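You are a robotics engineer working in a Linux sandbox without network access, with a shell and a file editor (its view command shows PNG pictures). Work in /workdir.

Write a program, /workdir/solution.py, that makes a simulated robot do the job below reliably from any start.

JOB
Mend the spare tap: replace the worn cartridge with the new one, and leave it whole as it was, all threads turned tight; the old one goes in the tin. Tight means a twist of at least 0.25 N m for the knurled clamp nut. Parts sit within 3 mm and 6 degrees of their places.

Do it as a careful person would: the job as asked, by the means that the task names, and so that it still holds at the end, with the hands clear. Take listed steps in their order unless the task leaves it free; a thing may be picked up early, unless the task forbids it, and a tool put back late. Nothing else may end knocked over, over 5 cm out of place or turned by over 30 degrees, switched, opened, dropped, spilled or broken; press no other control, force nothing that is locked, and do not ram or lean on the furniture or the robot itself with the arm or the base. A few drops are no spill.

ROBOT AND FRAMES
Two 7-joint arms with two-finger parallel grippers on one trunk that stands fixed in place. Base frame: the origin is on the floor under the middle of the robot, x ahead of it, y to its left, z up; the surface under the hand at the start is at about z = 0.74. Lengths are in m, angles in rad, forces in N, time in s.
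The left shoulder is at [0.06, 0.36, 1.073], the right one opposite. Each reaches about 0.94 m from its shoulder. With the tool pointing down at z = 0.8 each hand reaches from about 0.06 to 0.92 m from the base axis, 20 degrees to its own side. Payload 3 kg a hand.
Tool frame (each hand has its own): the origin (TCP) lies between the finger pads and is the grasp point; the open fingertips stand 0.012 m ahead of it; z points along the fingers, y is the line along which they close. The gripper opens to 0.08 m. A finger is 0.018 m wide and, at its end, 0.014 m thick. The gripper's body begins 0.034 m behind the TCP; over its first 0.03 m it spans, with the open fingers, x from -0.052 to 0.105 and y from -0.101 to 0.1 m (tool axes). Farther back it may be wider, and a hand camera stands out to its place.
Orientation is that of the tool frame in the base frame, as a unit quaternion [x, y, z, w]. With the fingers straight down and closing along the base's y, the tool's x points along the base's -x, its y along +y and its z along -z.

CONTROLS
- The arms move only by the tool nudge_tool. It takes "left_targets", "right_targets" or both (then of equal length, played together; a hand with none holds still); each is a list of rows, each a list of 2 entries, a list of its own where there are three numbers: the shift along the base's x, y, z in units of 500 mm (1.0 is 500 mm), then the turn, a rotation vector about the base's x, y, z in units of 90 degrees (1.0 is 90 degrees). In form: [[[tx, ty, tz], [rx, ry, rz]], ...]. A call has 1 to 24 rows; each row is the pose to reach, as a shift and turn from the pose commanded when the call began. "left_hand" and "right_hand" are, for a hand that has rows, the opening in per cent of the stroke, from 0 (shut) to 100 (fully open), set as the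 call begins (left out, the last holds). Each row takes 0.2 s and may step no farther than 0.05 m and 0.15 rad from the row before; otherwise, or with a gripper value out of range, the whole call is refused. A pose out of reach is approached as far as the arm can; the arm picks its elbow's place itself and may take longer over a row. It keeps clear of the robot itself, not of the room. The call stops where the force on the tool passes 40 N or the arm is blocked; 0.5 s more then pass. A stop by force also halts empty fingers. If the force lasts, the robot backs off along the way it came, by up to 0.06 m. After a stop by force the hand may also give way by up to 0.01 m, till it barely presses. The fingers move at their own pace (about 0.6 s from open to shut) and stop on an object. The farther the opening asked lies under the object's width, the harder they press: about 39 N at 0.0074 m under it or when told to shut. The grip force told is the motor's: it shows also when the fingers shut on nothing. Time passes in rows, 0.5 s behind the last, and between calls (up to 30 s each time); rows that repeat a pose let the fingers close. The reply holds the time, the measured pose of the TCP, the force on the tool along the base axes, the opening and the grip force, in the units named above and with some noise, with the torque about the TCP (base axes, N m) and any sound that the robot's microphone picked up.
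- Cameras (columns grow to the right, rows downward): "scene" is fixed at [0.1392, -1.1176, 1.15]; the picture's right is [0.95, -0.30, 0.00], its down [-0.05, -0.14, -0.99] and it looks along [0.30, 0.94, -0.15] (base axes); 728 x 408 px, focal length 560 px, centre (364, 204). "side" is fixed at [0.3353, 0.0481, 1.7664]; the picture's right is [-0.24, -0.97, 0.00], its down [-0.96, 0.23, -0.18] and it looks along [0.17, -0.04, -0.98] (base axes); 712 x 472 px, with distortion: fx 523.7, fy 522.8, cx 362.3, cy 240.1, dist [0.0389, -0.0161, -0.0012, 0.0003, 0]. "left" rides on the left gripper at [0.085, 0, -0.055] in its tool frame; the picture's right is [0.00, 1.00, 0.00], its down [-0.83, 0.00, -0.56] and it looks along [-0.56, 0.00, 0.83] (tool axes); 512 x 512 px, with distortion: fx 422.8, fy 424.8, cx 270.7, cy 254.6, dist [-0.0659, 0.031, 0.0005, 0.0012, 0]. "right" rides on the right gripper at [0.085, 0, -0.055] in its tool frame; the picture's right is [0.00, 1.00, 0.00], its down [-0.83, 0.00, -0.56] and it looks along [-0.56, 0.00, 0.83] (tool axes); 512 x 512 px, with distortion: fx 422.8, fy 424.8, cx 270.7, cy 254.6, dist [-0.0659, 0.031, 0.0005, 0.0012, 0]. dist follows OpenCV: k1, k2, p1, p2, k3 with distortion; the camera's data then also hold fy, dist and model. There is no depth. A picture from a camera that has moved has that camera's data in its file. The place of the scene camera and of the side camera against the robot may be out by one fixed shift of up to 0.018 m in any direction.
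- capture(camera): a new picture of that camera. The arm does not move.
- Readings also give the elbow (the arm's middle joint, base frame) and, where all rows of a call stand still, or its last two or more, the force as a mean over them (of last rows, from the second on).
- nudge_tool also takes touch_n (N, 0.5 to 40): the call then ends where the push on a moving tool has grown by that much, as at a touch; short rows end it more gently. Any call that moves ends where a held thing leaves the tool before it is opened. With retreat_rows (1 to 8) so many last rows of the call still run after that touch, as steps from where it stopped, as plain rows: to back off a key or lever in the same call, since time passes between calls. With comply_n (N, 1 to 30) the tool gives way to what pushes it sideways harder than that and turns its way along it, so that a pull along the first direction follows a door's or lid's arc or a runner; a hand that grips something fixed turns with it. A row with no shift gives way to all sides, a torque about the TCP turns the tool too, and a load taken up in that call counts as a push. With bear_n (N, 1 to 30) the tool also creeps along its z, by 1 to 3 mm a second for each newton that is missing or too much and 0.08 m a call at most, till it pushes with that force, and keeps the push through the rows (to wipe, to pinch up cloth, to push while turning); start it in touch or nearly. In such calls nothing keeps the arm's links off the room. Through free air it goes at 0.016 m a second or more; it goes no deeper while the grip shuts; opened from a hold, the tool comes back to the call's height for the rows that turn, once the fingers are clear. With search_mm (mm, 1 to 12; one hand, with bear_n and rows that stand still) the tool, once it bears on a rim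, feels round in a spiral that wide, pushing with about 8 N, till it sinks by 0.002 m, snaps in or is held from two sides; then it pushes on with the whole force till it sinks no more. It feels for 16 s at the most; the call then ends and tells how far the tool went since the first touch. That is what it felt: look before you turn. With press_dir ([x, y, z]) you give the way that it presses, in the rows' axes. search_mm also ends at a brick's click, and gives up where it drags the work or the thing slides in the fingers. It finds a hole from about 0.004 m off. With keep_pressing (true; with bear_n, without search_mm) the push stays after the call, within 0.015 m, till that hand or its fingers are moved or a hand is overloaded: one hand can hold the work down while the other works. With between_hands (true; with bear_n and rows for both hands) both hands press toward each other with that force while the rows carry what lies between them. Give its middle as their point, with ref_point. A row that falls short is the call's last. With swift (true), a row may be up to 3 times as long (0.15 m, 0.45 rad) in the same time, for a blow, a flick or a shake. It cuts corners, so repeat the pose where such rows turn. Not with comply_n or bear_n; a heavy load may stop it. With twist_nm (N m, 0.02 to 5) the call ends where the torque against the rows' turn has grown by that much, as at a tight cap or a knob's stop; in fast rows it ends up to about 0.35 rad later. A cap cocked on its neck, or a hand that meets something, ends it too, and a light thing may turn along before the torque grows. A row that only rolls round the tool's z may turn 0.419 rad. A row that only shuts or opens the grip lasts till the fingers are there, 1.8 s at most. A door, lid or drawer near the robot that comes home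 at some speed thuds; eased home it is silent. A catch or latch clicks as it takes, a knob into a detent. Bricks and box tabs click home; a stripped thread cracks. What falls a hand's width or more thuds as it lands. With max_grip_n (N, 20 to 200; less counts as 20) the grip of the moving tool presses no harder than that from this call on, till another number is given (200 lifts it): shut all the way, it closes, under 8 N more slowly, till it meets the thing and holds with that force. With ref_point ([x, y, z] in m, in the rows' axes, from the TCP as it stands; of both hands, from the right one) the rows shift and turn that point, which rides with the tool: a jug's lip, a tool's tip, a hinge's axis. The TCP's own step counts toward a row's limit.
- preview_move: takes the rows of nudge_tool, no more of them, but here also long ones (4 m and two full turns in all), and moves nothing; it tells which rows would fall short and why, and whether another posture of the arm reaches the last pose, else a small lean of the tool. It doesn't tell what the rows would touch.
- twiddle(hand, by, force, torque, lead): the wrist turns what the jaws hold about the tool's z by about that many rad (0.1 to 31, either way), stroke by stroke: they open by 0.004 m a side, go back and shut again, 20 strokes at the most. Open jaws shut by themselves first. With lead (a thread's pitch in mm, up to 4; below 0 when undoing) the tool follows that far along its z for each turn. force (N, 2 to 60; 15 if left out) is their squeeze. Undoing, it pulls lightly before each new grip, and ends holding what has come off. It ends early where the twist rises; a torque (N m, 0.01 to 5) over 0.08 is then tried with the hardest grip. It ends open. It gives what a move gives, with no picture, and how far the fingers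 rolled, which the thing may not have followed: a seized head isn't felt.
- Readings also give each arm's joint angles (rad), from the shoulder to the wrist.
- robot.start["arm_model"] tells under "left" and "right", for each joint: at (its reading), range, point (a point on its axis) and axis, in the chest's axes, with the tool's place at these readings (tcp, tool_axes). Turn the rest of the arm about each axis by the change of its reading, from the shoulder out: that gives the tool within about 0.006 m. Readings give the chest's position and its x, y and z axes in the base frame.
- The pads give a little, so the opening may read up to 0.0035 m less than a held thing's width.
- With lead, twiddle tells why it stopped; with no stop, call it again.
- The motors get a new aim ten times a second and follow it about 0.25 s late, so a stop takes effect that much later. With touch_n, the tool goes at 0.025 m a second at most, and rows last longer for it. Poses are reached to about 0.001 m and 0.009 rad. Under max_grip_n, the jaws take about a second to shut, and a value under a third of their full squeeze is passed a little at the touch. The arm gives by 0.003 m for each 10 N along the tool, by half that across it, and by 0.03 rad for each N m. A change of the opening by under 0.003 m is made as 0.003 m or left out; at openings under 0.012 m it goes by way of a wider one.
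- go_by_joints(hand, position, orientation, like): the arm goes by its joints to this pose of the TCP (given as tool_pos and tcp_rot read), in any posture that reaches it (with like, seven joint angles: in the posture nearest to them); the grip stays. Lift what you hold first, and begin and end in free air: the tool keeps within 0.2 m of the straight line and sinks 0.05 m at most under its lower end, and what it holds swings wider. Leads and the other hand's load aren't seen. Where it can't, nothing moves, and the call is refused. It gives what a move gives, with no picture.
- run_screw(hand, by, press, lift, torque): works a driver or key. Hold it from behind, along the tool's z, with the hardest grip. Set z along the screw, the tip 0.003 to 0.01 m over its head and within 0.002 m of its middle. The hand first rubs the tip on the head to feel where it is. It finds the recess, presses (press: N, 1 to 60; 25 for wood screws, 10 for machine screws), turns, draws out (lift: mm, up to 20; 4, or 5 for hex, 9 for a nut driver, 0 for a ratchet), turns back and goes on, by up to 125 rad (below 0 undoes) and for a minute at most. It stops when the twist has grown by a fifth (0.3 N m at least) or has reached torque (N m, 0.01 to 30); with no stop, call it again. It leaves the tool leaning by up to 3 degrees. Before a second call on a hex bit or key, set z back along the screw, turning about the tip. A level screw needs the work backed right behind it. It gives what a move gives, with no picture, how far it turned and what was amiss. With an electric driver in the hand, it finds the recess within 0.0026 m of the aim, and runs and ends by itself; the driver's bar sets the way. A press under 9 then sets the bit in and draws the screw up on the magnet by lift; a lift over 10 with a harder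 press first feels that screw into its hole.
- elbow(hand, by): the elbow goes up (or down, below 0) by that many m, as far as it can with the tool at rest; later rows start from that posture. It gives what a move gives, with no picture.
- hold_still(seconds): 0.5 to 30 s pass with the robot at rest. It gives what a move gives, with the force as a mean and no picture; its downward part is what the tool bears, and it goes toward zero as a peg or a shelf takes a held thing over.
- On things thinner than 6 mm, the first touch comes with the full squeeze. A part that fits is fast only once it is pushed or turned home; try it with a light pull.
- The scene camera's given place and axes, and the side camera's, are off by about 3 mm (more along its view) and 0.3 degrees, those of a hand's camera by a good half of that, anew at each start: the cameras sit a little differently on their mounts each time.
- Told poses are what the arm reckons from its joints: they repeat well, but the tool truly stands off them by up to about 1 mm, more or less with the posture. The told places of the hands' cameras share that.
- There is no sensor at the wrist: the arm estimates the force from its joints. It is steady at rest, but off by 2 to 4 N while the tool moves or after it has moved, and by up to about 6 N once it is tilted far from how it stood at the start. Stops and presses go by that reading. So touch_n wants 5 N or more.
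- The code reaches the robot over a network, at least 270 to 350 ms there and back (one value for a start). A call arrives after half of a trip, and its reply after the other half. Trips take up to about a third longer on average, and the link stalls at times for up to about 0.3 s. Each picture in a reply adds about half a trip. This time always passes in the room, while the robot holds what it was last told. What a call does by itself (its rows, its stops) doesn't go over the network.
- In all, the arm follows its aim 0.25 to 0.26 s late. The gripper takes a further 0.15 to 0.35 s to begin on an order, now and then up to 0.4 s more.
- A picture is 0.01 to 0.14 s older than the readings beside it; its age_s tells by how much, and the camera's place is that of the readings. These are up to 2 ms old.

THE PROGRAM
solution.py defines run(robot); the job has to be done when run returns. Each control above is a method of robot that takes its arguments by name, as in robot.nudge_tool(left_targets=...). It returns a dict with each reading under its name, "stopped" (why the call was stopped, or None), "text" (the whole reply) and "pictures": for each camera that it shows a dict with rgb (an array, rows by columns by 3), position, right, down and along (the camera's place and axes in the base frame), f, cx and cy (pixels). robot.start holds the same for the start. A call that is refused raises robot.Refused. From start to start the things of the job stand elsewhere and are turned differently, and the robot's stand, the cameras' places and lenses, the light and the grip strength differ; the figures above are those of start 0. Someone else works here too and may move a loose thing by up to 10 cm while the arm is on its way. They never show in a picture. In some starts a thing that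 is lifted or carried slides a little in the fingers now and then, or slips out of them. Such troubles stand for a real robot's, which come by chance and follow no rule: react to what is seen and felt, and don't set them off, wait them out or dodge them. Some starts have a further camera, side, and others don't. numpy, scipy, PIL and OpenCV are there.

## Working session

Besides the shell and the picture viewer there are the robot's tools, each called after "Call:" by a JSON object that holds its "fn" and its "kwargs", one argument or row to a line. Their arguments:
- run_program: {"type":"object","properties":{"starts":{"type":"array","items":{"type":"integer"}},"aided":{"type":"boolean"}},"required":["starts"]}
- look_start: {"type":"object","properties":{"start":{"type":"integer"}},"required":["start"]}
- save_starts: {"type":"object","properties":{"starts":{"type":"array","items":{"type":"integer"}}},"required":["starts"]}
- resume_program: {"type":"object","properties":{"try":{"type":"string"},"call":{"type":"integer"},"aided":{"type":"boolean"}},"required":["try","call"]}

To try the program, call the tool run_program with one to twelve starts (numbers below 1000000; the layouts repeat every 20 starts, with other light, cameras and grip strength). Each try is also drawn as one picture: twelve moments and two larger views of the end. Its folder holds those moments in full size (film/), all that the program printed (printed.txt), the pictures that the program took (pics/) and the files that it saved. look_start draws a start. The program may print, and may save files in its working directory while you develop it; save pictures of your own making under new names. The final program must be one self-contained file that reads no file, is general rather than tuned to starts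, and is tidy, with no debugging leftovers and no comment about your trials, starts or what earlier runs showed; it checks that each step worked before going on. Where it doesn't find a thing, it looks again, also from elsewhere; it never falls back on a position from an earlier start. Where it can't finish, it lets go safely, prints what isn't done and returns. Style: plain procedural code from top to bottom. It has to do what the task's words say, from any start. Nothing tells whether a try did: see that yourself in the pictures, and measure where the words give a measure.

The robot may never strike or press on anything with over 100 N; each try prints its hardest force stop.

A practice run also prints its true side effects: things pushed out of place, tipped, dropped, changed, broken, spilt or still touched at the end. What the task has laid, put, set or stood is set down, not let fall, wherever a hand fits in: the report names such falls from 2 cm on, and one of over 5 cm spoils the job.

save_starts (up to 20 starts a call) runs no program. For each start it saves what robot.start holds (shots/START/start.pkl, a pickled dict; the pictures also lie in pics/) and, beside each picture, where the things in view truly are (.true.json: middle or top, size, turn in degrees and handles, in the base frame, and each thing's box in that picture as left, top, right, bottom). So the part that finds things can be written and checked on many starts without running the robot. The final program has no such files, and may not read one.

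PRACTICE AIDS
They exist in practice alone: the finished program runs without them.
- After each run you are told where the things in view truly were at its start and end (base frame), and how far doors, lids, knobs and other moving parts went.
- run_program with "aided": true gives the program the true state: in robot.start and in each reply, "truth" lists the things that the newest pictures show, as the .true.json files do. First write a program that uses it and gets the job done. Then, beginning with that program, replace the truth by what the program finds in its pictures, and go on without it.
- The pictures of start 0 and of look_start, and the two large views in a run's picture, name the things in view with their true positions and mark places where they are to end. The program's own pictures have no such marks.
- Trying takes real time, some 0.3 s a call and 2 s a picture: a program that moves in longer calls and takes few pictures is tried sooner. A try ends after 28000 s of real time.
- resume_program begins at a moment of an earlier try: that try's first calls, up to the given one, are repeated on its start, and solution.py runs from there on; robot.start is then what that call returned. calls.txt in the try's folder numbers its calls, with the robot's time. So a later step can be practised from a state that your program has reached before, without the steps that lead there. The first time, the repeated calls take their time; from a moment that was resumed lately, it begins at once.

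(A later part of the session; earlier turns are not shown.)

```bash
cd /workdir && sed -n 1,520p dev/main.py
```

```text
"""Mend the spare tap: lever, dome and clamp nut off, worn cartridge into the tin, new one in, and all back on.

Things are found by fitting edge models of them to the pictures of the hands' cameras. A pose is a 4 x 4 matrix in
the base frame. A hand's state is [x, y, z, lean about x, lean about y, yaw]. Shapes are given in mm.
"""
from itertools import chain, product

import cv2
import numpy as np
from scipy.spatial.transform import Rotation as Rot

TABLE = 0.74
UP = np.array([0.0, 0.0, 1.0])
DOWN = np.diag([-1.0, 1.0, -1.0, 1.0])
SIDE = {'left': -1, 'right': 1}
OTHER = {'left': 'right', 'right': 'left'}
IDLE = {hand: np.array([0.36, -0.4 * side, 1.08, 0, 0, 0]) for hand, side in SIDE.items()}
REACH = 0.74
EYE = np.array([0.085, 0, -0.055])

LABEL = {'lever': 'lever', 'dome': 'dome cover', 'nut': 'clamp nut', 'worn': 'worn cartridge', 'new': 'new cartridge', 'tin': 'tin'}
CARTRIDGES = ('worn', 'new')
HEIGHT = {'lever': 0.026, 'dome': 0.037, 'nut': 0.025, 'worn': 0.072, 'new': 0.072, 'tin': 0.026, 'tap': 0.1}
RADIUS = {'lever': 0.018, 'dome': 0.0285, 'nut': 0.0245, 'worn': 0.0175, 'new': 0.0175, 'tin': 0.07, 'tap': 0.03}
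SEAT = {'lever': 0.123, 'dome': 0.083, 'nut': 0.087, 'worn': 0.065, 'new': 0.065}
ENTRY = {'lever': 0.143, 'dome': 0.120, 'nut': 0.110, 'new': 0.107}
GRIP = {'lever': 0.017, 'dome': 0.0235, 'nut': 0.020, 'worn': 0.066, 'new': 0.066}
STEM = 0.0095
PLAY = 0.016
SLIDE = 0.015
PITCH = 0.0015
STROKE = 4.0
TIGHT = 0.45

CELL = 0.00025
RAY = np.cumsum(np.linspace(0.001, 0.005, 40))
BINS = np.arange(8) * np.pi / 8
FAINT = 0.015
SURE = 0.34
FINGER = [((0.0125, 0.0095, -0.001, 0.015), (-0.012, 0.0095, -0.001, 0.017)),
          ((-0.003, 0.011, 0.010, 0.018), (-0.036, 0.013, 0.016, 0.045))]

STATE = {}
AIM = {}
HELD = {}
MOUNT = {}
WHERE = {}


class Dropped(Exception):
    """The thing that a hand held has left it."""


class GiveUp(Exception):
    """The job cannot go on."""


# ---------------------------------------------------------------- geometry

def frame(position=(0, 0, 0), turn=(0, 0, 0)):
    pose = np.eye(4)
    pose[:3, :3] = cv2.Rodrigues(np.array(turn, float))[0]
    pose[:3, 3] = position
    return pose


def turned(yaw=0.0, pitch=0.0, roll=0.0):
    return frame(turn=(0, 0, yaw)) @ frame(turn=(0, pitch, 0)) @ frame(turn=(roll, 0, 0))


def apply(pose, points):
    return points @ pose[:3, :3].T + pose[:3, 3]


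def norm(vectors):
    return np.linalg.norm(vectors, axis=-1)


def unit(vectors):
    return vectors / (norm(vectors)[..., None] + 1e-12)


def wrap(angle):
    return (angle + np.pi) % (2 * np.pi) - np.pi


def angle_between(a, b):
    return np.arccos(np.clip(unit(a) @ unit(b), -1, 1))


def swing(a, b):
    """The shortest turn that takes direction a to direction b."""
    return unit(np.cross(a, b)) * angle_between(a, b)


def heading(pose):
    return np.arctan2(pose[1, 0], pose[0, 0])


def lathe(outline, rims, pose=np.eye(4)):
    """A round piece from its (radius, height) outline; rims names the corners that show as edges."""
    outline = np.array(outline, float) / 1000
    mask = np.zeros((640, 160), np.uint8)
    for side in (1, -1):
        cv2.fillPoly(mask, [np.round((outline * [side, 1] + [0, 0.02]) / CELL * 16).astype(np.int32)], 1, shift=4)
    field = (cv2.distanceTransform(1 - mask, cv2.DIST_L2, 5) - cv2.distanceTransform(mask, cv2.DIST_L2, 5) + mask) * CELL
    points, tangents, walls = [], [], []
    for i, ((r, z), (r2, z2)) in enumerate(zip(outline, np.roll(outline, -1, 0))):
        if i in rims:
            for a in np.linspace(i, i + 2 * np.pi, int(10 + r * 1500), endpoint=False):
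                points.append((r * np.cos(a), r * np.sin(a), z))
                tangents.append((-np.sin(a), np.cos(a), 0))
        if r > 0 and z2 - z > max(0.003, 2 * abs(r2 - r)):
            walls += [(r + k * (r2 - r), z + k * (z2 - z)) for k in np.arange(0.0015, z2 - z, 0.003) / (z2 - z)]
    return dict(pose=pose, field=field, points=np.reshape(points, (-1, 3)), tangents=np.reshape(tangents, (-1, 3)),
                walls=np.reshape(walls, (-1, 2)))


def block(low, high, edged=True):
    low, high = np.array(low) / 1000, np.array(high) / 1000
    half = (high - low) / 2
    points, tangents = [], []
    for axis in range(3 * edged):
        for signs in ((1, 1), (1, -1), (-1, 1), (-1, -1)):
            for along in np.arange(0.0015 - half[axis], half[axis] - 0.0015, 0.004):
                points.append(np.roll([along, *(np.roll(half, -axis)[1:] * signs)], axis))
                tangents.append(np.eye(3)[axis])
    return dict(pose=frame((low + high) / 2), half=half, points=np.reshape(points, (-1, 3)), tangents=np.reshape(tangents, (-1, 3)),
                walls=np.zeros((0, 2)))


def pipe(start, end, radius):
    way = np.subtract(end, start)
    return lathe([(0, 0), (radius, 0), (radius, norm(way)), (0, norm(way))], (), frame(np.array(start) / 1000, swing(UP, way)))


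CARTRIDGE = [lathe([(0, 0), (17.5, 0.4), (17.5, 41), (16.5, 42), (12, 42), (12, 48.7), (11, 50), (5, 50), (5, 71), (3.9, 72),
                    (0, 72)], (1, 2, 4, 5, 6, 7, 8, 9))]
SHAPE = {
    'lever': [lathe([(5.5, 0), (18, 0), (18, 23.9), (16, 26), (0, 26), (0, 16), (5.5, 16)], (0, 1, 2, 3)),
              block((-84, -6.7, 18.5), (-14, 6.7, 22.2))],
    'dome': [lathe([(26.3, 0), (28.5, 0), (28.5, 30.2), (26, 34.6), (13.2, 37), (13, 34.6), (26.3, 30)], (0, 1, 2, 3, 4, 5))],
    'nut': [lathe([(22, 0), (23.7, 0), (24.5, 0.8), (24.5, 24.2), (23.7, 25), (13, 25), (13, 21), (22, 21)], (0, 2, 3, 5, 6))],
    'worn': CARTRIDGE,
    'new': CARTRIDGE,
    'tap': [lathe([(0, 6), (28.2, 6.5), (28.3, 82.5), (21.2, 86), (21.2, 98.5), (19.4, 99.9), (18.3, 97.5), (18.3, 65), (0, 65)],
                  (1, 2, 3, 4, 5, 6)),
            block((-47.8, -47.8, 0), (47.8, 47.8, 5.8)), pipe((24, 0, 42), (130, 0, 76), 10.2), pipe((134, 0, 78), (135, 0, 50), 10.6)],
    'tin': [*(block((-47, y - 1, 24), (47, y + 1, 26)) for y in (-44, 44)), *(block((x - 1, -37, 24), (x + 1, 37, 26)) for x in (-54, 54)),
            *(block((-55, y - 3, 0), (55, y + 3, 18), False) for y in (-44, 44)),
            *(block((x - 3, -45, 0), (x + 3, 45, 18), False) for x in (-54, 54))],
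}


def hand_boxes(opening):
    """The gripper as boxes in its tool frame, each from its low corner to its high one."""
    boxes = [((-35, -102, -100), (35, 102, -34)), ((-52, -30, -90), (107, 30, -34)), ((-50, -50, -250), (50, 50, -100))]
    for side in (1, -1):
        for half, thick, back, front in ((9, 15, -12, 12), (11, 26, -18, -6), (12, 44, -34, -18)):
            low, high = sorted(side * (opening * 500 + np.array([0, thick])))
            boxes.append(((-half, low, back), (half, high, front)))
    return boxes


def hand_points(opening):
    grids = [np.meshgrid(*[np.linspace(a, b, min(most, int((b - a) / 9) + 2)) for a, b, most in zip(low, high, (99, 99, 3))])
             for low, high in hand_boxes(opening)]
    return np.vstack([np.stack(grid, -1).reshape(-1, 3) for grid in grids]) / 1000


def placed(shape, pose):
    return [dict(piece, pose=pose @ piece['pose']) for piece in shape]


def rim_points(name, pose):
    return np.vstack([apply(pose @ piece['pose'], piece['points']) for piece in SHAPE[name]])


def middle(name, pose):
    return apply(pose, UP * HEIGHT[name] / 2)


def distance(shape, points):
    """How far each point is from the shape, below zero inside it."""
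    nearest = np.ones(points.shape[:-1])
    for piece in shape:
        local = (points - piece['pose'][:3, 3]) @ piece['pose'][:3, :3]
        if 'half' in piece:
            x, y, z = np.moveaxis(np.abs(local) - piece['half'], -1, 0)
            gap = np.maximum(np.maximum(x, y), z)
        else:
            r, z = np.hypot(local[..., 0], local[..., 1]) / CELL + 0.5, (local[..., 2] + 0.02) / CELL + 0.5
            row, column = np.clip(z, 0, 639), np.minimum(r, 159)
            gap = piece['field'][row.astype(int), column.astype(int)] + np.maximum(np.abs(z - row), r - column) * CELL
        nearest = np.minimum(nearest, gap)
    return nearest


def others(*names):
    """The shapes of all known things but the named ones."""
    return [piece for name, pose in WHERE.items() if name not in names for piece in placed(SHAPE[name], pose)]


def edges(shape, eye, around=(), most=9999):
    """Points and directions of the shape's rims and outline, as far as they can be seen from the eye."""
    points, tangents = [], []
    for piece in shape:
        x, y, _ = (eye - piece['pose'][:3, 3]) @ piece['pose'][:3, :3]
        r, z = np.tile(piece['walls'], (2, 1)).T
        a = np.arctan2(y, x) + np.arccos(np.minimum(1, r / (np.hypot(x, y) + 1e-9))) * np.repeat([1, -1], len(r) // 2)
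        points.append(apply(piece['pose'], np.vstack([piece['points'], np.stack([r * np.cos(a), r * np.sin(a), z], 1)])))
        tangents.append(np.vstack([piece['tangents'], np.tile(UP, (len(r), 1))]) @ piece['pose'][:3, :3].T)
    every = sum(map(len, points)) // most + 1
    points, tangents = np.vstack(points)[::every], np.vstack(tangents)[::every]
    seen = distance([*shape, *around], points[:, None] + unit(eye - points)[:, None] * RAY[:, None]).min(1) > -0.0004
    return points[seen], tangents[seen]


# ---------------------------------------------------------------- pictures

def camera(view):
    return view['told'] @ MOUNT[view['hand']]


def project(view, points):
    pose = camera(view)
    scaled = (points - pose[:3, 3]) @ pose[:3, :3] @ view['matrix'].T
    return scaled[..., :2] / np.maximum(scaled[..., 2:], 0.01)


def sample(image, pixels):
    return cv2.remap(image, pixels.astype(np.float32), None, cv2.INTER_LINEAR)


def lookup(image, x, y, layer=0):
    height, width = image.shape[-2:]
    row, column = np.clip(y + 0.5, 0, height - 1).astype(np.int32), np.clip(x + 0.5, 0, width - 1).astype(np.int32)
    return image.ravel().take((layer * height + row) * width + column)


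def in_sight(view, points):
    return lookup(view['valid'], *project(view, points).T) > 0


def covered(view, points):
    """The pixels within the hull of the points."""
    mask = np.zeros_like(view['valid'])
    return cv2.fillConvexPoly(mask, cv2.convexHull(np.round(project(view, points)).astype(np.int32)), 1)


def masked(view, clouds):
    """The view without what the clouds of points hide."""
    valid = view['valid']
    for cloud in clouds:
        valid = valid & (1 - cv2.dilate(covered(view, cloud), np.ones((7, 7), np.uint8)))
    return dict(view, valid=valid)


def make_view(picture, hand, tool, opening):
    matrix = np.array([[picture['f'], 0, picture['cx'] - 0.5], [0, picture.get('fy', picture['f']), picture['cy'] - 0.5], [0, 0, 1]])
    lens = np.array(picture.get('dist', np.zeros(5)), float)
    image = cv2.GaussianBlur(cv2.undistort(picture['rgb'].astype(np.float32), matrix, lens), (0, 0), 0.8)
    valid = cv2.undistort(np.full(image.shape[:2], 255, np.uint8), matrix, lens) // 255
    told = frame(picture['position'], Rot.from_matrix(np.transpose([picture['right'], picture['down'], picture['along']])).as_rotvec())
    gx, gy = cv2.Sobel(image, -1, 1, 0) / 8, cv2.Sobel(image, -1, 0, 1) / 8
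    red, green, blue = np.moveaxis(np.log(image + 8), 2, 0)
    view = dict(hand=hand, told=told, tool=tool, matrix=matrix, valid=cv2.erode(valid, np.ones((7, 7), np.uint8), borderValue=0),
                tensor=np.dstack([(gx * gx).mean(2), (gx * gy).mean(2), (gy * gy).mean(2), image.mean(2)]),
                warmth=red - blue, green=green - (red + blue) / 2, light=image.mean(2),
                sharp=np.sqrt((gx * gx + gy * gy).mean(2)) / (image.mean(2) + 30))
    fingers = [[(x * half, side * (opening / 2 + y), z) for z, half, *span in section for x in (1, -1) for y in span]
               for side in (1, -1) for section in FINGER]
    return masked(view, [apply(tool, np.array(corners)) for corners in fingers])


def tint(name, view):
    """The pixels whose colour, against that of the bench, could be the thing's."""
    warmth, green = (view[layer] - np.median(view[layer][::8, ::8]) for layer in ('warmth', 'green'))
    if name == 'nut':
        return warmth > 0.5
    if name == 'new':
        return warmth < -0.35
    if name in ('lever', 'tap'):
        return (np.abs(warmth + 0.1) < 0.3) & (view['light'] < 130)
    return (np.abs(warmth - 0.07) < 0.45) & (green < 0.17)


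def contrast(tensor, nx, ny):
    """The strength of edges that run at right angles to (nx, ny)."""
    xx, xy, yy = tensor[..., 0], tensor[..., 1], tensor[..., 2]
    square = np.maximum(xx * nx * nx + 2 * xy * nx * ny + yy * ny * ny, 0)
    return np.maximum(np.sqrt(square) - 1.5 * np.sqrt(np.maximum(xx + yy - square, 0)), 0)


def visible(view, shape, around):
    points, tangents = edges(shape, camera(view)[:3, 3], around)
    keep = in_sight(view, points)
    return points[keep], tangents[keep]


def probe(view, points, tangents, reach):
    """Where, and how clearly, the picture shows edges to either side of each model edge point."""
    pixels = project(view, points)
    normals = unit(project(view, points + 0.001 * tangents) - pixels)[:, ::-1] * [1, -1]
    steps = np.arange(-reach - 1, reach + 2.0)
    lines = pixels[:, None] + normals[:, None] * steps[:, None]
    tensor = sample(view['tensor'], lines)
    edge = contrast(tensor, normals[:, :1], normals[:, 1:]) / (tensor[..., 3].mean(1, keepdims=True) + 30)
    before, here, after = edge[:, :-2], edge[:, 1:-1], edge[:, 2:]
    peak = (here > before) & (here >= after) & (sample(view['valid'], lines)[:, 1:-1] > 0)
    offsets = steps[1:-1] + peak * (after - before) / (2 * np.maximum(2 * here - before - after, 1e-9))
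    return normals, offsets, peak * here ** 2 / (here ** 2 + FAINT ** 2)


def fit(shape, pose, views, slack, coarse, around=(), axes=np.eye(3), calibrate=False):
    """The pose at which the shape's edges best lie on those of the views.

    slack is the doubt in the shifts along and the turns about the axes, coarse the distance from which edges attract.
    With calibrate, the way the camera sits on its mount is fitted too.
    """
    doubt = np.maximum([*slack, *np.repeat([0.0018, 0.003], 3) * calibrate], 1e-6)
    basis = np.kron(np.diag([1, 1, 0, 0]), axes) + np.kron(np.diag([0, 0, 1, 1]), np.eye(3))
    prior = basis @ np.diag(doubt ** -2.0) @ basis.T
    total = np.zeros(12)
    for blur in coarse * 0.6 ** np.arange(7):
        centre = apply(pose @ shape[0]['pose'], shape[0]['points'].mean(0))
        rows = []
        for view in views:
            points, tangents = visible(view, placed(shape, pose), around)
            if len(points) < 8:
                continue
            eye, focal = camera(view), np.diag(view['matrix'])[:2]
            local = (points - eye[:3, 3]) @ eye[:3, :3]
            sigma = np.clip(blur * focal[0] / local[:, 2].mean(), 0.7, 16)
            normals, offsets, strength = probe(view, points, tangents, int(2.5 * sigma + 1))
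            slope = normals * focal / local[:, 2:]
            slope = np.c_[slope, -(slope * local[:, :2]).sum(1) / local[:, 2]]
            push = slope @ eye[:3, :3].T
            rows.append((np.c_[push, np.cross(points - centre, push), -slope, -np.cross(local, slope)], offsets, strength, sigma))
        step = np.zeros(12)
        for _ in range(4):
            normal, right = prior.copy(), -prior @ total
            for jacobian, offsets, strength, sigma in rows:
                share = strength * np.exp(-0.5 * ((offsets - (jacobian @ step)[:, None]) / sigma) ** 2)
                weight = 0.3 / (share.sum(1) + 0.15) / sigma ** 2
                normal += (jacobian.T * weight * share.sum(1)) @ jacobian
                right += jacobian.T @ (weight * (share * offsets).sum(1))
            step = np.linalg.solve(normal, right)
        total += step
        pose = frame(centre + step[:3], step[3:6]) @ frame(-centre) @ pose
        if calibrate:
            MOUNT[views[0]['hand']] = MOUNT[views[0]['hand']] @ frame(step[6:9], step[9:])
    return pose


def support(shape, views, around=()):
    """How much of the shape's visible edges the views bear out, from 0 to 1."""
    found, count = 0.0, 25.0
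    for view in views:
        points, tangents = visible(view, shape, around)
        if len(points):
            _, offsets, strength = probe(view, points, tangents, 3)
            found += (strength * np.exp(-0.5 * (offsets / 1.3) ** 2)).max(1).sum()
            count += len(points)
    return found / count


def evidence(name, pose, views):
    return support(placed(SHAPE[name], pose), views, others(name))


def merit(name, pose, views):
    """How well the thing at this pose agrees with the views, in edges and in colour."""
    matching, pixels = 0, 1
    for view in views:
        points = visible(view, placed(SHAPE[name][:1], pose), others(name))[0]
        if len(points) > 2:
            area = covered(view, points) & view['valid']
            matching, pixels = matching + (area & tint(name, view)).sum(), pixels + area.sum()
    return evidence(name, pose, views) * min(1, matching / pixels / 0.5)


def edge_maps(view, spread):
    """For each direction, a picture of how near each pixel is to an edge of that direction."""
    level = cv2.blur(view['light'], (9, 9)) + 30
    maps = []
    for angle in BINS:
        square = (contrast(view['tensor'], np.float32(-np.sin(angle)), np.float32(np.cos(angle))) / level) ** 2
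        edge = square / (square + np.float32(2 * FAINT) ** 2) * view['valid']
        wide = cv2.GaussianBlur(cv2.dilate(edge, np.ones((2 * spread + 1,) * 2, np.uint8)), (0, 0), spread * 0.7)
        maps.append((wide - 0.5 * cv2.blur(wide, (41, 41)) - 0.1) * view['valid'])
    return np.array(maps)


def scan(shape, poses, spots, views, count):
    """The best few among all the poses shifted to all the spots, by the edges that the views show there."""
    if not len(spots):
        return []
    tiles = np.unique(np.floor((spots - spots.min(0)) / 0.09), axis=0, return_inverse=True)[1].ravel()
    scores, seen = np.zeros((len(poses), len(spots))), np.full(len(spots), 0.5)
    for view in views:
        inside = in_sight(view, spots)
        if not inside.any():
            continue
        seen += inside
        eye, lens = camera(view)[:3, 3], view['matrix'] @ camera(view)[:3, :3].T
        maps = edge_maps(view, int(np.clip(0.8 / np.median(norm(spots[inside] - eye)), 2, 6)))
        for tile in np.unique(tiles[inside]):
            here = np.flatnonzero((tiles == tile) & inside)
            centre = spots[here].mean(0)
            shifts = np.float32(lens @ (spots[here] - centre).T)[..., None]
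            for i, pose in enumerate(poses):
                points, tangents = edges(placed(shape, frame(centre) @ pose), eye, most=120)
                way = project(view, points + 0.001 * tangents) - project(view, points)
                bins = np.round(np.arctan2(way[:, 1], way[:, 0]) / BINS[1]).astype(np.int32) % len(BINS)
                x, y, z = np.float32(lens @ (points - eye).T)[:, None] + shifts
                scores[i, here] += lookup(maps, x / z, y / z, bins).sum(1) / (len(points) + 10)
    scores /= seen
    best = []
    for _ in range(count):
        i, j = np.unravel_index(scores.argmax(), scores.shape)
        best.append(frame(spots[j]) @ poses[i])
        alike = [np.trace(pose[:3, :3].T @ poses[i][:3, :3]) > 2.6 for pose in poses]
        scores[np.ix_(alike, norm(spots - spots[j]) < 0.012)] = -1
    return best


def spots_near(point, span, heights=(0,), step=0.004):
    side = np.arange(-span, span + step / 2, step)
    return np.stack(np.meshgrid(point[0] + side, point[1] + side, TABLE + np.array(heights)), -1).reshape(-1, 3)


def likely(name, spots, views):
    """Those spots at which the views show edges and the thing's colour."""
    votes = np.zeros(len(spots))
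    above = spots + UP * min(HEIGHT[name] / 2, 0.02)
    for view in views:
        size = int(RADIUS[name] * 2.4 * view['matrix'][0, 0] / (camera(view)[2, 3] - TABLE)) | 1
        busy = cv2.blur(np.float32((view['sharp'] > 0.03) * view['valid']), (size, size)) > 4 / size
        coloured = cv2.blur(np.float32(tint(name, view)), (size // 2 | 1,) * 2) > 0.3
        votes += in_sight(view, above) * np.where(lookup(busy & coloured, *project(view, above).T), 1, -0.7)
    return spots[votes > 0]


def postures(name, leaning=False):
    """Poses in which the thing may rest on a top at the origin, with leaning also propped up on something."""
    if name == 'tin':
        return [turned(yaw) for yaw in np.arange(24) * np.pi / 24]
    if name == 'lever':
        tilts = [(0, 0), (0, 180), (-8, 90), (-8, -90)]
        tilts += [(pitch, roll + flip) for pitch, roll in ((15, 0), (-15, 0), (0, 25), (0, -25)) for flip in (0, 180)] * leaning
        poses = [turned(yaw, *np.radians(tilt)) for tilt in tilts for yaw in np.arange(48) * np.pi / 24]
    else:
        tilts = np.radians([0, 90, 180] + [18, 36, 54, 72, 108, 126, 144, 162] * leaning)
        poses = [turned(yaw, tilt) for tilt in tilts for yaw in np.linspace(0, 2 * np.pi, 1 + int(23 * np.sin(tilt)), endpoint=False)]
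    return [frame(-np.array([*middle(name, pose)[:2], rim_points(name, pose)[:, 2].min()])) @ pose for pose in poses]


def levelled(name, pose):
    """The pose, set exactly upright and on the bench where it nearly is."""
    if abs(pose[2, 2]) > np.cos(np.radians(3)):
        centre = middle(name, pose)
        pose = frame(centre, swing(pose[:3, 2], UP * np.sign(pose[2, 2]))) @ frame(-centre) @ pose
    gap = TABLE - (pose[2, 3] if name == 'tin' else rim_points(name, pose)[:, 2].min())
    return frame(UP * gap) @ pose if abs(gap) < 0.0025 else pose


def best_poses(name, poses, spots, views, count=6):
    """The fitted poses that explain the views best, with their merits, best first."""
    loose = name != 'tin'
    slack = (0.005, 0.005, 0.004 * loose, 0.15 * loose, 0.15 * loose, 0.15)
    found = []
    for pose in scan(SHAPE[name], poses, spots, views, count):
        pose = levelled(name, fit(SHAPE[name], pose, views, slack, 0.004, others(name)))
        points = rim_points(name, pose)
        sunk = min(distance(others(name), points).min(), points[:, 2].min() - TABLE) < -0.003
        found.append((merit(name, pose, views) * (0.7 if sunk else 1), pose))
    return sorted(found, key=lambda entry: -entry[0])


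def map_bench(views):
    """A map round the tap of how far each place is from things that are not known by shape, the bench's edge among them."""
    tap = WHERE['tap'][:3, 3]
    spots = spots_near(tap, 0.5, step=0.005)
    ring = np.abs(norm(spots - tap) - 0.13) < 0.06
    bare = np.min([distance(others(), spots + UP * z) for z in (0.01, 0.025, 0.05, 0.07)], 0) < 0.025
    bare |= np.abs(apply(np.linalg.inv(WHERE['tin']), spots)[:, :2]).max(1) < 0.05
    for hand in SIDE:
        readings = []
        for view in views:
            if view['hand'] == hand:
                layers = (view['valid'], cv2.dilate(view['sharp'], np.ones((7, 7), np.uint8)),
                          cv2.blur(view['warmth'], (5, 5)), cv2.blur(view['green'], (5, 5)))
                readings.append([lookup(layer, *project(view, spots).T) for layer in layers])
        valid, sharp, warmth, green = np.transpose(readings, (1, 0, 2))
        usual = (valid > 0) & ring
        warmth, green = warmth - np.median(warmth[usual]), green - np.median(green[usual])
        bare |= ((valid > 0) & (sharp < 0.04) & (warmth > -0.05) & (warmth < 0.2) & (np.abs(green) < 0.035)).any(0)
    _, labels, stats, _ = cv2.connectedComponentsWithStats(np.uint8(~bare).reshape(201, 201))
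    bare = np.uint8((labels == 0) | (stats[labels, cv2.CC_STAT_AREA] < 10))
    room = (cv2.distanceTransform(bare, cv2.DIST_L2, 5) - cv2.distanceTransform(1 - bare, cv2.DIST_L2, 5)) * 0.005
    STATE['map'] = room, spots[0]


def room(points):
    grid, corner = STATE['map']
    return lookup(grid, *((points - corner)[:, :2] / 0.005).T)


# ---------------------------------------------------------------- moving

def tool_pose(state):
    return frame(state[:3], (*state[3:5], 0)) @ turned(state[5]) @ DOWN


def state_of(pose, near):
    """The hand's state for a tool pose, with the yaw that is nearest to near."""
    lean = swing(-UP, pose[:3, 2])
    return np.array([*pose[:3, 3], *lean[:2], near + wrap(heading(frame(turn=-lean) @ pose @ DOWN) - near)])
```

```bash
cd /workdir && sed -n 520,1010p dev/main.py
```

```text
def altered(state, x=None, y=None, z=None, yaw=None):
    return np.array([old if new is None else new for old, new in zip(state, (x, y, z, None, None, yaw))])


def shifted(state, shift, yaw=0.0):
    return state + [*shift, 0, 0, yaw]


def backed(state, length):
    """The state drawn back along the tool."""
    return shifted(state, -length * tool_pose(state)[:3, 2])


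def reading(hand, name):
    return STATE['reply'][f'{hand}_{name}']


def measured(hand):
    return frame(reading(hand, 'tool_pos'), Rot.from_quat(reading(hand, 'tcp_rot')).as_rotvec())


def from_shoulder(hand, point):
    return np.array([point[0] - 0.06, point[1] + 0.36 * SIDE[hand]])


def mid_yaw(hand, point):
    """The yaw at which the wrist is in the middle of its range."""
    x, y = from_shoulder(hand, point)
    return np.arctan2(y, x) + SIDE[hand] * np.radians(58)


def nearest_hand(point):
    return min(SIDE, key=lambda hand: norm(from_shoulder(hand, point)) + 0.03 * (norm(AIM[hand] - IDLE[hand]) < 0.05))


def rows_for(hand, states):
    start = tool_pose(AIM[hand])
    turns = [Rot.from_matrix(tool_pose(state)[:3, :3] @ start[:3, :3].T).as_rotvec() for state in states]
    return {f'{hand}_targets': [[((state[:3] - start[:3, 3]) / 0.5).tolist(), (turn / (np.pi / 2)).tolist()]
                                for state, turn in zip(states, turns)]}


def listen(reply):
    """Keep the readings, and whether the last push fit that was heard went home or came off."""
    STATE['reply'] = reply
    sounds = ' '.join(line for line in reply['text'].splitlines() if line.startswith('heard'))
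    if 'snap' in sounds or 'pop' in sounds:
        STATE['snapped'] = sounds.rfind('snap') > sounds.rfind('pop')


def move(hand, goal, step=0.04, turn=0.13, rest=0, opening=None, **limits):
    """Go straight to the goal; returns why the move was stopped, or None."""
    change = goal - AIM[hand]
    count = max(1, int(np.ceil(max(norm(change[:3]) / step, (norm(change[3:5]) + abs(change[5])) / turn))))
    states = [AIM[hand] + change * min(1, (i + 1) / count) for i in range(count + rest)]
    if opening is not None:
        limits[f'{hand}_hand'] = float(np.clip(opening / 0.08 * 100, 0, 100))
    most = min(24, int(5.4 / turn))
    for first in range(0, len(states), most):
        batch = states[first:first + most]
        listen(STATE['robot'].nudge_tool(**rows_for(hand, batch), **limits))
        why = STATE['reply']['stopped']
        here = state_of(measured(hand), (AIM[hand][5] + batch[-1][5]) / 2)
        if not why:
            AIM[hand] = batch[-1]
        elif "row's line" in why:
            way = batch[-1] - AIM[hand]
            AIM[hand] = AIM[hand] + way * np.clip((here - AIM[hand])[:3] @ way[:3] / (way[:3] @ way[:3] + 1e-12), 0, 1)
        else:
            AIM[hand] = here
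        for holder, held in list(HELD.items()):
            if reading(holder, 'grip_width') < held['width'] - 0.004:
                WHERE[HELD.pop(holder)['name']] = frame((*reading(holder, 'tool_pos')[:2], TABLE))
                raise Dropped(held['name'])
        if why:
            return why
    return None


def lower(hand, goal, step=0.005, force=10):
    """Move gently, ending at a touch."""
    return move(hand, goal, step, rest=1, touch_n=force)


def grip(hand, opening, force=100):
    move(hand, AIM[hand], opening=opening, max_grip_n=force)
    return reading(hand, 'grip_width')


def creep(hand, position, tolerance, tries=3):
    """Correct the aim till the tool's readings show it at the position, as seen from above."""
    for _ in range(tries):
        miss = (position - measured(hand)[:3, 3]) * [1, 1, 0]
        if norm(miss) < tolerance:
            break
        move(hand, shifted(AIM[hand], miss), rest=1)


def route(hand, goal):
    """Waypoints to the goal that pass over everything near the tap."""
    start = AIM[hand]
    if norm(goal[:2] - start[:2]) < 0.012 and norm(goal[3:] - start[3:]) < 0.1:
        return [start, altered(goal, z=start[2]), goal]
    points = hand_points(0.08)
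    if hand in HELD:
        points = np.vstack([points, rim_points(HELD[hand]['name'], frame(UP * SLIDE) @ HELD[hand]['grip'])])
    hang = max(state[2] - apply(tool_pose(state), points)[:, 2].min() for state in np.linspace(start, goal, 7))
    top = max([TABLE + 0.137] + [rim_points(name, pose)[:, 2].max() for name, pose in WHERE.items()])
    return [altered(state, z=max(state[2], top + 0.012 + hang)) for state in (start, goal)] + [goal]


def reachable(hand, *goals):
    states = [AIM[hand], *route(hand, goals[0]), *goals[1:]]
    states = [state for a, b in zip(states, states[1:]) for state in np.linspace(a, b, 5)[1:]]
    try:
        return 'every row is in reach' in STATE['robot'].preview_move(**rows_for(hand, states))['text']
    except STATE['robot'].Refused:
        return False


def travel(hand, goal, opening=None):
    """Up, across and down to the goal; returns why the way down was stopped, or None."""
    step = 0.03 if hand in HELD else 0.04
    for higher in (0, 0.03, 0.06):
        rise, over = (shifted(state, UP * higher) for state in route(hand, goal)[:2])
        if rise[2] > AIM[hand][2] + 0.001 and move(hand, rise, step):
            continue
        only_roll = norm((over - AIM[hand])[:5]) < 1e-6 and hand not in HELD
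        if not move(hand, over, step, 0.38 if only_roll else 0.13, rest=1, opening=opening):
            break
    else:
        raise GiveUp('the arm was stopped on its way')
    drift = state_of(measured(hand), over[5]) - over
    if norm(drift[:3]) > 0.002 or norm(drift[3:]) > 0.013:
        AIM[hand] = over + 0.8 * drift
        move(hand, over, rest=1)
    if abs(goal[2] - over[2]) < 0.001:
        return None
    return lower(hand, goal) if goal[2] < min(over[2], TABLE + 0.19) else move(hand, goal, step, rest=1)


def use(hand):
    """Take the other hand out of the way."""
    if norm(AIM[OTHER[hand]] - IDLE[OTHER[hand]]) > 0.05:
        travel(OTHER[hand], IDLE[OTHER[hand]])
    return hand


# ---------------------------------------------------------------- looking

def look(hand):
    picture = STATE['robot'].capture(camera=hand)['pictures'][hand]
    return make_view(picture, hand, measured(hand), reading(hand, 'grip_width'))


def past_load(view):
    """The view without the thing that its hand holds."""
    held = HELD.get(view['hand'])
    if not held:
        return view
    return masked(view, [apply(piece['pose'], piece['points']) for piece in placed(SHAPE[held['name']], view['tool'] @ held['grip'])])


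def orbit(hand, point, height, count=4):
    """Views from all round, taken by rolling the hand over the point."""
    way = from_shoulder(hand, point)
    x, y = point[:2] - way * max(0, 1 - (REACH - 0.03) / norm(way))
    yaws = mid_yaw(hand, (x, y)) + np.linspace(-2, 2, count)
    views = []
    for yaw in sorted(yaws, reverse=bool(AIM[hand][5] > yaws.mean())):
        if travel(use(hand), np.array([x, y, TABLE + height, 0, 0, yaw])):
            raise GiveUp('the hand met something where it wanted to look')
        views.append(past_load(look(hand)))
    return views


def track(name, views):
    """Correct the thing's place by the views; false if it is not about where it was thought to be."""
    slack = (0.004, 0.004, 0.0002, 0.002, 0.002, 0.1 if name in ('lever', 'tin') or abs(WHERE[name][2, 2]) < 0.9 else 0)
    pose = fit(SHAPE[name], WHERE[name], views, slack, 0.003, others(name))
    if evidence(name, pose, views) < SURE:
        return False
    WHERE[name] = pose
    return True


def search(name, views=()):
    """Find the thing wherever and however it lies, beginning with the views at hand."""
    tap = WHERE['tap'][:3, 3]
    last = WHERE.get(name, WHERE['tap'])[:3, 3]
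    places = [last, tap] + [tap + [x, y, 0] for x in (-0.13, 0.1) for y in (-0.15, 0.15)]
    for place in places:
        views = views or orbit(nearest_hand(place), place, 0.3)
        spots = likely(name, spots_near(place, 0.3), views)
        guesses = best_poses(name, postures(name), spots, views)
        if name != 'tin':
            guesses += best_poses(name, postures(name), spots_near(tap, 0.012, np.arange(0.064, 0.142, 0.004)), views, 3)
        tried = []
        for score, guess in sorted(guesses, key=lambda entry: -entry[0]):
            centre = middle(name, guess)
            if score < 0.12 or len(tried) == 2 or any(norm(centre - other) < 0.03 for other in tried):
                continue
            tried.append(centre)
            points = rim_points(name, guess)
            close = orbit(nearest_hand(centre), centre, max(0.2, points[:, 2].max() - TABLE + 0.06), 3)
            foot = max(0, points[:, 2].min() - TABLE - 0.016)
            spots = spots_near(centre, 0.024, [0] if name == 'tin' else foot + np.arange(0, 0.04, 0.004))
            for leaning, enough in ((False, 0.52), (True, SURE)):
                score, pose = best_poses(name, postures(name, leaning), spots, close)[0]
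                if score > enough:
                    WHERE[name] = pose
                    return
        views = ()
    raise GiveUp(f'the {LABEL[name]} was not found')


def confirm(name, hand):
    """Look whether the thing is where it is thought to be, and search for it if not."""
    if not track(name, [past_load(look(hand))]):
        search(name)


def look_in_hand(hand):
    """Measure how the held thing sits in the fingers, where it may have slid or swung; returns the view and its pose.

    Too little is to be seen of a thing that is only pinched, or of a cartridge that is held by its body.
    """
    held, view = HELD[hand], look(hand)
    name, tool = held['name'], view['tool']
    held['seen'] = False
    if held['pinched'] or name in CARTRIDGES and held['width'] > 2 * STEM:
        return view, tool @ held['grip']
    slack = (0.002, 0.0004, 0.004, 0.004, 0.07, 0.05 * (name == 'lever'))
    found = []
    for swings in ([0], [-0.2, 0.2], [-0.6, -0.4, 0.4, 0.6]):
        for guess in [frame(UP * slide, (0, pitch, 0)) for slide in (0, 0.005, 0.01, 0.015) for pitch in swings]:
            pose = fit(SHAPE[name], tool @ guess @ held['grip'], [view], slack, 0.002, axes=tool[:3, :3])
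            found.append((evidence(name, pose, [view]), pose))
        score, pose = max(found, key=lambda entry: entry[0])
        if score > 0.44:
            break
    if score > SURE:
        held.update(seen=True, grip=np.linalg.inv(tool) @ pose)
    return view, tool @ held['grip']


def on_tap(name):
    """Whether the part is upright on the tap's axis, and over or in what carries it."""
    pose = WHERE[name]
    return norm((pose - WHERE['tap'])[:2, 3]) < 0.003 and pose[2, 2] > 0.99 and pose[2, 3] < TABLE + SEAT[name] + 0.007


def tap_seen(views, without=()):
    """The pose of the tap as these views show it, going by the parts on it too."""
    names = ['tap'] + [name for name in SEAT if name in WHERE and name not in without and on_tap(name)]
    shape = [piece for name in names for piece in placed(SHAPE[name], WHERE[name])]
    return fit(shape, np.eye(4), views, (0.001, 0.001, 0.0006, 0.001, 0.001, 0.01), 0.0015, others(*names)) @ WHERE['tap']


def survey():
    """Find the tap, calibrate both cameras on it, then find the tin and the new cartridge and map the bench."""
    whole = SHAPE['tap'] + [piece for name in ('dome', 'lever') for piece in placed(SHAPE[name], frame(UP * SEAT[name]))]
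    views = []
    for x, y, yaw in ((0.4, 0.19, 0.6), (0.34, 0.24, 0.0), (0.55, 0.24, 1.4)):
        for hand, side in SIDE.items():
            travel(hand, np.array([x, -side * y, 1.1, 0, 0, side * yaw]), 0.08)
            views.append(look(hand))
        spots = likely('tap', spots_near((0.55, 0), 0.36), views)
        poses = [fit(whole, pose, views, (0.005, 0.005, 0, 0, 0, 0.2), 0.005)
                 for pose in scan(whole, [turned(yaw) for yaw in np.arange(24) * np.pi / 12], spots, views, 4)]
        tap = max(poses, key=lambda pose: support(placed(whole, pose), views), default=None)
        if poses and support(placed(whole, tap), views) > SURE:
            break
    else:
        raise GiveUp('the tap was not found')
    for hand in sorted(SIDE, key=lambda hand: -norm(from_shoulder(hand, tap[:3, 3]))):
        far, close = orbit(hand, tap[:3, 3], 0.3), orbit(hand, tap[:3, 3], 0.19, 3)
        tap = fit(whole, tap, far + close, (0.005, 0.005, 0, 0, 0, 0.03), 0.003, calibrate=True)
        if support(placed(whole, tap), far + close) < SURE:
            raise GiveUp('the tap does not look as it should')
        views += far
    WHERE['tap'] = tap
    WHERE.update({name: tap @ frame(UP * SEAT[name]) for name in ('worn', 'nut', 'dome', 'lever')})
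    if not track('lever', close):
        search('lever')
    STATE['yaw'] = {name: heading(WHERE[name]) for name in ('dome', 'lever')}
    for name in ('new', 'tin'):
        found = best_poses(name, postures(name)[:1 if name == 'new' else None], likely(name, spots_near(tap[:3, 3], 0.32), views), views, 3)
        if found and found[0][0] > SURE:
            WHERE[name] = found[0][1]
        else:
            search(name, views)
    map_bench(views)


# ---------------------------------------------------------------- choosing grips and places

def crowding(points, shape, floor=TABLE):
    """A cost for how near the points come to the shape and to unknown things, low or tall; infinite if they touch."""
    gaps = np.array([distance([piece], points).min() for piece in shape] + [points[:, 2].min() - floor])
    if gaps.min() < 0.001:
        return np.inf
    aside, height = room(points), points[:, 2] - TABLE
    low, tall = (aside + 0.25 * height).min(), np.maximum(aside, height - 0.125).min()
    return (np.maximum(0, 1 - gaps / 0.02) ** 2).sum() + 0.5 * np.clip(1 - low / 0.025, 0, 2) ** 2 + 0.5 * np.clip(1 - tall / 0.015, 0, 2)


def repeats(tool, tried):
    """A cost for how like the tool's pose is to those of the states that were tried in vain."""
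    return sum((tool[:3, 1] @ tool_pose(state)[:3, 1]) ** 4 for state in tried if norm(tool[:3, 3] - state[:3]) < 0.04)


def strain(hand, pose):
    """The hand's state for a tool pose, and a cost for how awkward it is."""
    centre = mid_yaw(hand, pose[:3, 3])
    state = state_of(pose, centre)
    reach = norm(from_shoulder(hand, pose[:3, 3] - 0.2 * pose[:3, 2]))
    if abs(state[5] - centre) > 2.4 or reach > REACH + 0.06:
        return state, np.inf
    wrist = (state[5] - centre + SIDE[hand] * 0.6) / np.pi
    return state, 0.3 * wrist ** 2 + 0.5 * norm(state[3:5]) + reach + 5 * max(0, reach - 0.68)


def grasp(name, spin, pitch):
    """The tool's pose in the part's frame and the width that it meets; at pitch 0 it comes from the part's top."""
    if name in CARTRIDGES:
        height, width = (GRIP[name], STEM) if abs(pitch) < 0.9 else (0.022, 2 * RADIUS[name])
    elif name == 'lever' and abs(np.cos(spin)) < 0.1:
        height, width = 0.005, 2 * RADIUS[name]
    else:
        height, width = HEIGHT[name] / 2 + (GRIP[name] - HEIGHT[name] / 2) * np.cos(pitch), 2 * RADIUS[name]
    return frame(UP * height) @ turned(spin, pitch) @ DOWN, width


def spins(name):
    return [base + extra for base in (0, 180) for extra in (0, 17, -17, 34, -34)] if name == 'lever' else range(0, 360, 15)


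def opening_for(width, narrow=False):
    return min(0.08, width + 0.01 if narrow else max(width + PLAY, 0.03))


def ranked(options, limit=np.inf):
    """Those of the (cost, hand, state, ...) options that cost less than the limit, the cheapest first."""
    return sorted((option for option in options if option[0] < limit), key=lambda option: option[0])


def first_reachable(options, length, alone=True):
    """The first of the options that its hand can approach from so far back."""
    failed = []
    for option in options:
        _, hand, state, *_ = option
        if len(failed) == 25:
            break
        if not any(hand == other and norm((state - like) * [5, 5, 5, 1, 1, 1]) < 0.2 for other, like in failed):
            if reachable(use(hand) if alone else hand, backed(state, length), state):
                return option
            failed.append((hand, state))
    return None


def grips(name, pose):
    """Grips across the part's axis, each as the tool's pose, the width that it meets, and a cost."""
    if name != 'lever':
        pose = frame(pose[:3, 3]) @ turned(np.arctan2(pose[1, 2], pose[0, 2]), angle_between(UP, pose[:3, 2]))
    pitches = {'lever': (-15, 0, 15, 30, 45), 'new': range(-135, 46, 15), 'worn': range(-135, 136, 15)}.get(name, range(-15, 91, 15))
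    angles = [(spin, pitch) for spin in spins(name) for pitch in (*pitches, 165, 180, 195, 210, 225)]
    for spin, pitch in np.radians(angles + [(90, 75), (-90, 75)] * (name == 'lever')):
        hold, width = grasp(name, spin, pitch)
        cost = 1.5 * (abs(np.sin(pitch)) > 0.1) + 0.3 * abs(np.sin(pitch)) * (pitch < 0)
        if name == 'lever':
            cost += 0.4 * (np.cos(spin) * np.cos(pitch) < 0) + (0.5 if np.cos(pitch) > 0 else -3) * abs(np.sin(spin))
        if (pose @ hold)[2, 2] < -0.62:
            for shallow in (0, 0.005) if abs(np.sin(pitch)) > 0.6 else (0,):
                yield pose @ hold @ frame(-UP * shallow), width, cost + 40 * shallow


def pinches(name, pose):
    """Grips on any two opposite spots of the part, good enough to carry it into the open."""
    grid = np.mgrid[-85:30:2.5, -30:30:2.5, 0:73:2.5].reshape(3, -1).T / 1000
    grid = grid[np.abs(distance(SHAPE[name], grid)) < 0.0013]
    normals = unit(np.transpose([distance(SHAPE[name], grid + step) - distance(SHAPE[name], grid - step) for step in 0.002 * np.eye(3)]))
    skin, normals = apply(pose, grid - normals * distance(SHAPE[name], grid)[:, None]), normals @ pose[:3, :3].T
    x, y = pose[:2, 0 if name == 'lever' else 2]
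    for yaw, lean, rise in product(np.radians(range(0, 360, 15)) + np.arctan2(y, x), np.radians([-45, -30, -15, 0, 12, 24]), (0, 0.006)):
        for along in np.arange(-0.078, 0.08, 0.006):
            tool = frame(middle(name, pose) + UP * rise, UP * yaw) @ frame((along, 0, 0), (0, lean, 0)) @ DOWN
            across, closing, depth = ((skin - tool[:3, 3]) @ tool[:3, :3]).T
            between = closing[(np.abs(across) < 0.012) & (depth < 0.015)]
            if len(between) > 10 and np.ptp(between) < 0.074:
                on_pads, facing = (np.abs(across) < 0.007) & (np.abs(depth) < 0.01), normals @ tool[:3, 1]
                if all((on_pads & (side * facing > 0.96) & (side * closing > (side * between).max() - 0.0015)).any() for side in (1, -1)):
                    yield tool @ frame((0, (between.max() + between.min()) / 2, 0)), np.ptp(between), 3 + 10 * abs(along) + 40 * rise


def hindrance(name, pose, tool, opening):
    """A cost for what is in the way of the hand, of its camera's view, and of the part as it is drawn out and lifted."""
    shape, points, back = others(), apply(tool, hand_points(opening)), -0.04 * tool[:3, 2]
    cost = crowding(points, shape)
    if cost < np.inf:
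        cost = max(cost, crowding(points + 0.6 * back, shape))
        load = np.vstack([points, rim_points(name, pose)])[::3] + back
        cost += 8 * any(distance(others(name), load + UP * rise).min() < -0.002 for rise in (0, 0.02, 0.04))
        sight = np.linspace(apply(tool, EYE), middle(name, pose), 20)
        cost += 0.8 * np.clip(1 - distance(others(name), sight[:15]).min() / 0.015, 0, 1)
    return cost


def fitting_yaw(hand, name, grip):
    """The hand's yaw at which the dome or the lever, so gripped, is turned as it was on the tap."""
    centre = mid_yaw(hand, WHERE['tap'][:3, 3])
    return centre + wrap(STATE['yaw'][name] - heading(DOWN @ grip) - centre)


def plan_grasp(name, tried):
    """The best grip on the part as it lies: the hand, its state, the opening, the part's width, and whether it is a mere pinch."""
    options = []
    for pinched, candidates in ((False, grips), (True, pinches)):
        for tool, width, cost in candidates(name, WHERE[name]):
            opening = opening_for(width, pinched)
            cost += hindrance(name, WHERE[name], tool, opening) + repeats(tool, tried)
            for hand in SIDE:
                state, awkward = strain(hand, tool)
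                if name == 'dome':
                    awkward += 0.6 * (abs(fitting_yaw(hand, name, np.linalg.inv(tool) @ WHERE[name]) - mid_yaw(hand, WHERE['tap'][:3, 3])) > 2)
                options.append((cost + awkward + 0.05 * (norm(AIM[hand] - IDLE[hand]) < 0.05), hand, state, opening, width, pinched))
        option = first_reachable(ranked(options, np.inf if pinched else 10 - 2 * len(tried)), 0.04)
        if option:
            return option[1:]
    return None


def pitch_in_hand(hand):
    x, _, z = HELD[hand]['grip'][:3, 2]
    return np.arctan2(x, -z)


def free_spots(name, near, away_from):
    """Places on the bench that are well away from everything, best first."""
    tap = WHERE['tap'][:3, 3]
    spots = spots_near(tap, 0.2, step=0.01)
    gap = np.min([distance(others(), spots + UP * z) for z in (0.005, 0.025, 0.05, 0.07)] + [room(spots) - 0.015], 0)
    score = np.minimum(gap, 0.085) - 0.1 * norm((spots - near)[:, :2]) - (norm(spots - tap) > 0.2) - (gap < RADIUS[name] + 0.008)
    score -= in_tin(spots)
    if away_from is not None:
        score += np.minimum(norm(spots - away_from) - 0.16, 0)
    return [(20 * (score.max() - score[i]), spots[i]) for i in np.argsort(-score)[:40:2] if score[i] > -0.5]


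def in_tin(points):
    return (np.abs(apply(np.linalg.inv(WHERE['tin']), points)[..., :2]) < [0.052, 0.042]).all(-1)


def bound_for_tin(held):
    return held['name'] == 'worn' and not held['pinched'] and held['away_from'] is None


def release_opening(held):
    return opening_for(held['width'], held['pinched'] or bound_for_tin(held))


def easy_to_grip(name, pose):
    return any(min(strain(hand, tool)[1] for hand in SIDE) + hindrance(name, pose, tool, opening_for(width)) < 4
               for tool, width, _ in grips(name, pose))


def plan_set_down(hand, tried):
    """The hand's state that rests the held part in the tin or on the bench: as upright as can be, or as it lay if only pinched."""
    held, pitch = HELD[hand], pitch_in_hand(hand)
    name = held['name']
    period = np.pi / 2 if name == 'worn' else np.pi
    lean = np.clip(pitch - period * np.round(pitch / period * 0.95), -0.82, 0.82) if abs(pitch) < 2 else wrap(pitch - np.pi)
    leans = [held['lean'] if held['pinched'] else lean * (abs(lean) > 0.03)]
    if bound_for_tin(held):
        leans += [-0.35, 0, 0.2]
        spots = [(50 * np.hypot(x, y), apply(WHERE['tin'], np.array([x, y, 0.004]))) for x in (-0.012, 0, 0.012) for y in (-0.006, 0, 0.006)]
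    else:
        spots = free_spots(name, AIM[hand][:3], held['away_from'])
    shape, points, options = others(), hand_points(release_opening(held)), []
    for yaw, lean in product(np.radians(range(0, 360, 15)) + heading(WHERE['tin']), leans):
        tool = turned(yaw, lean) @ DOWN
        part, gripper = rim_points(name, tool @ held['grip']), apply(tool, points)
        foot = np.array([*middle(name, tool @ held['grip'])[:2], min(part[:, 2].min(), gripper[:, 2].min() - 0.002)])
        for cost, spot in spots:
            state, awkward = strain(hand, frame(spot - foot) @ tool)
            if awkward < np.inf:
                cost += crowding(gripper + spot - foot, shape) + crowding(part + spot - foot, shape, 0) + 5 * (lean != leans[0])
                if name == 'lever':
                    gap = np.minimum(distance(shape, part + spot - foot), room(part + spot - foot)).min()
```

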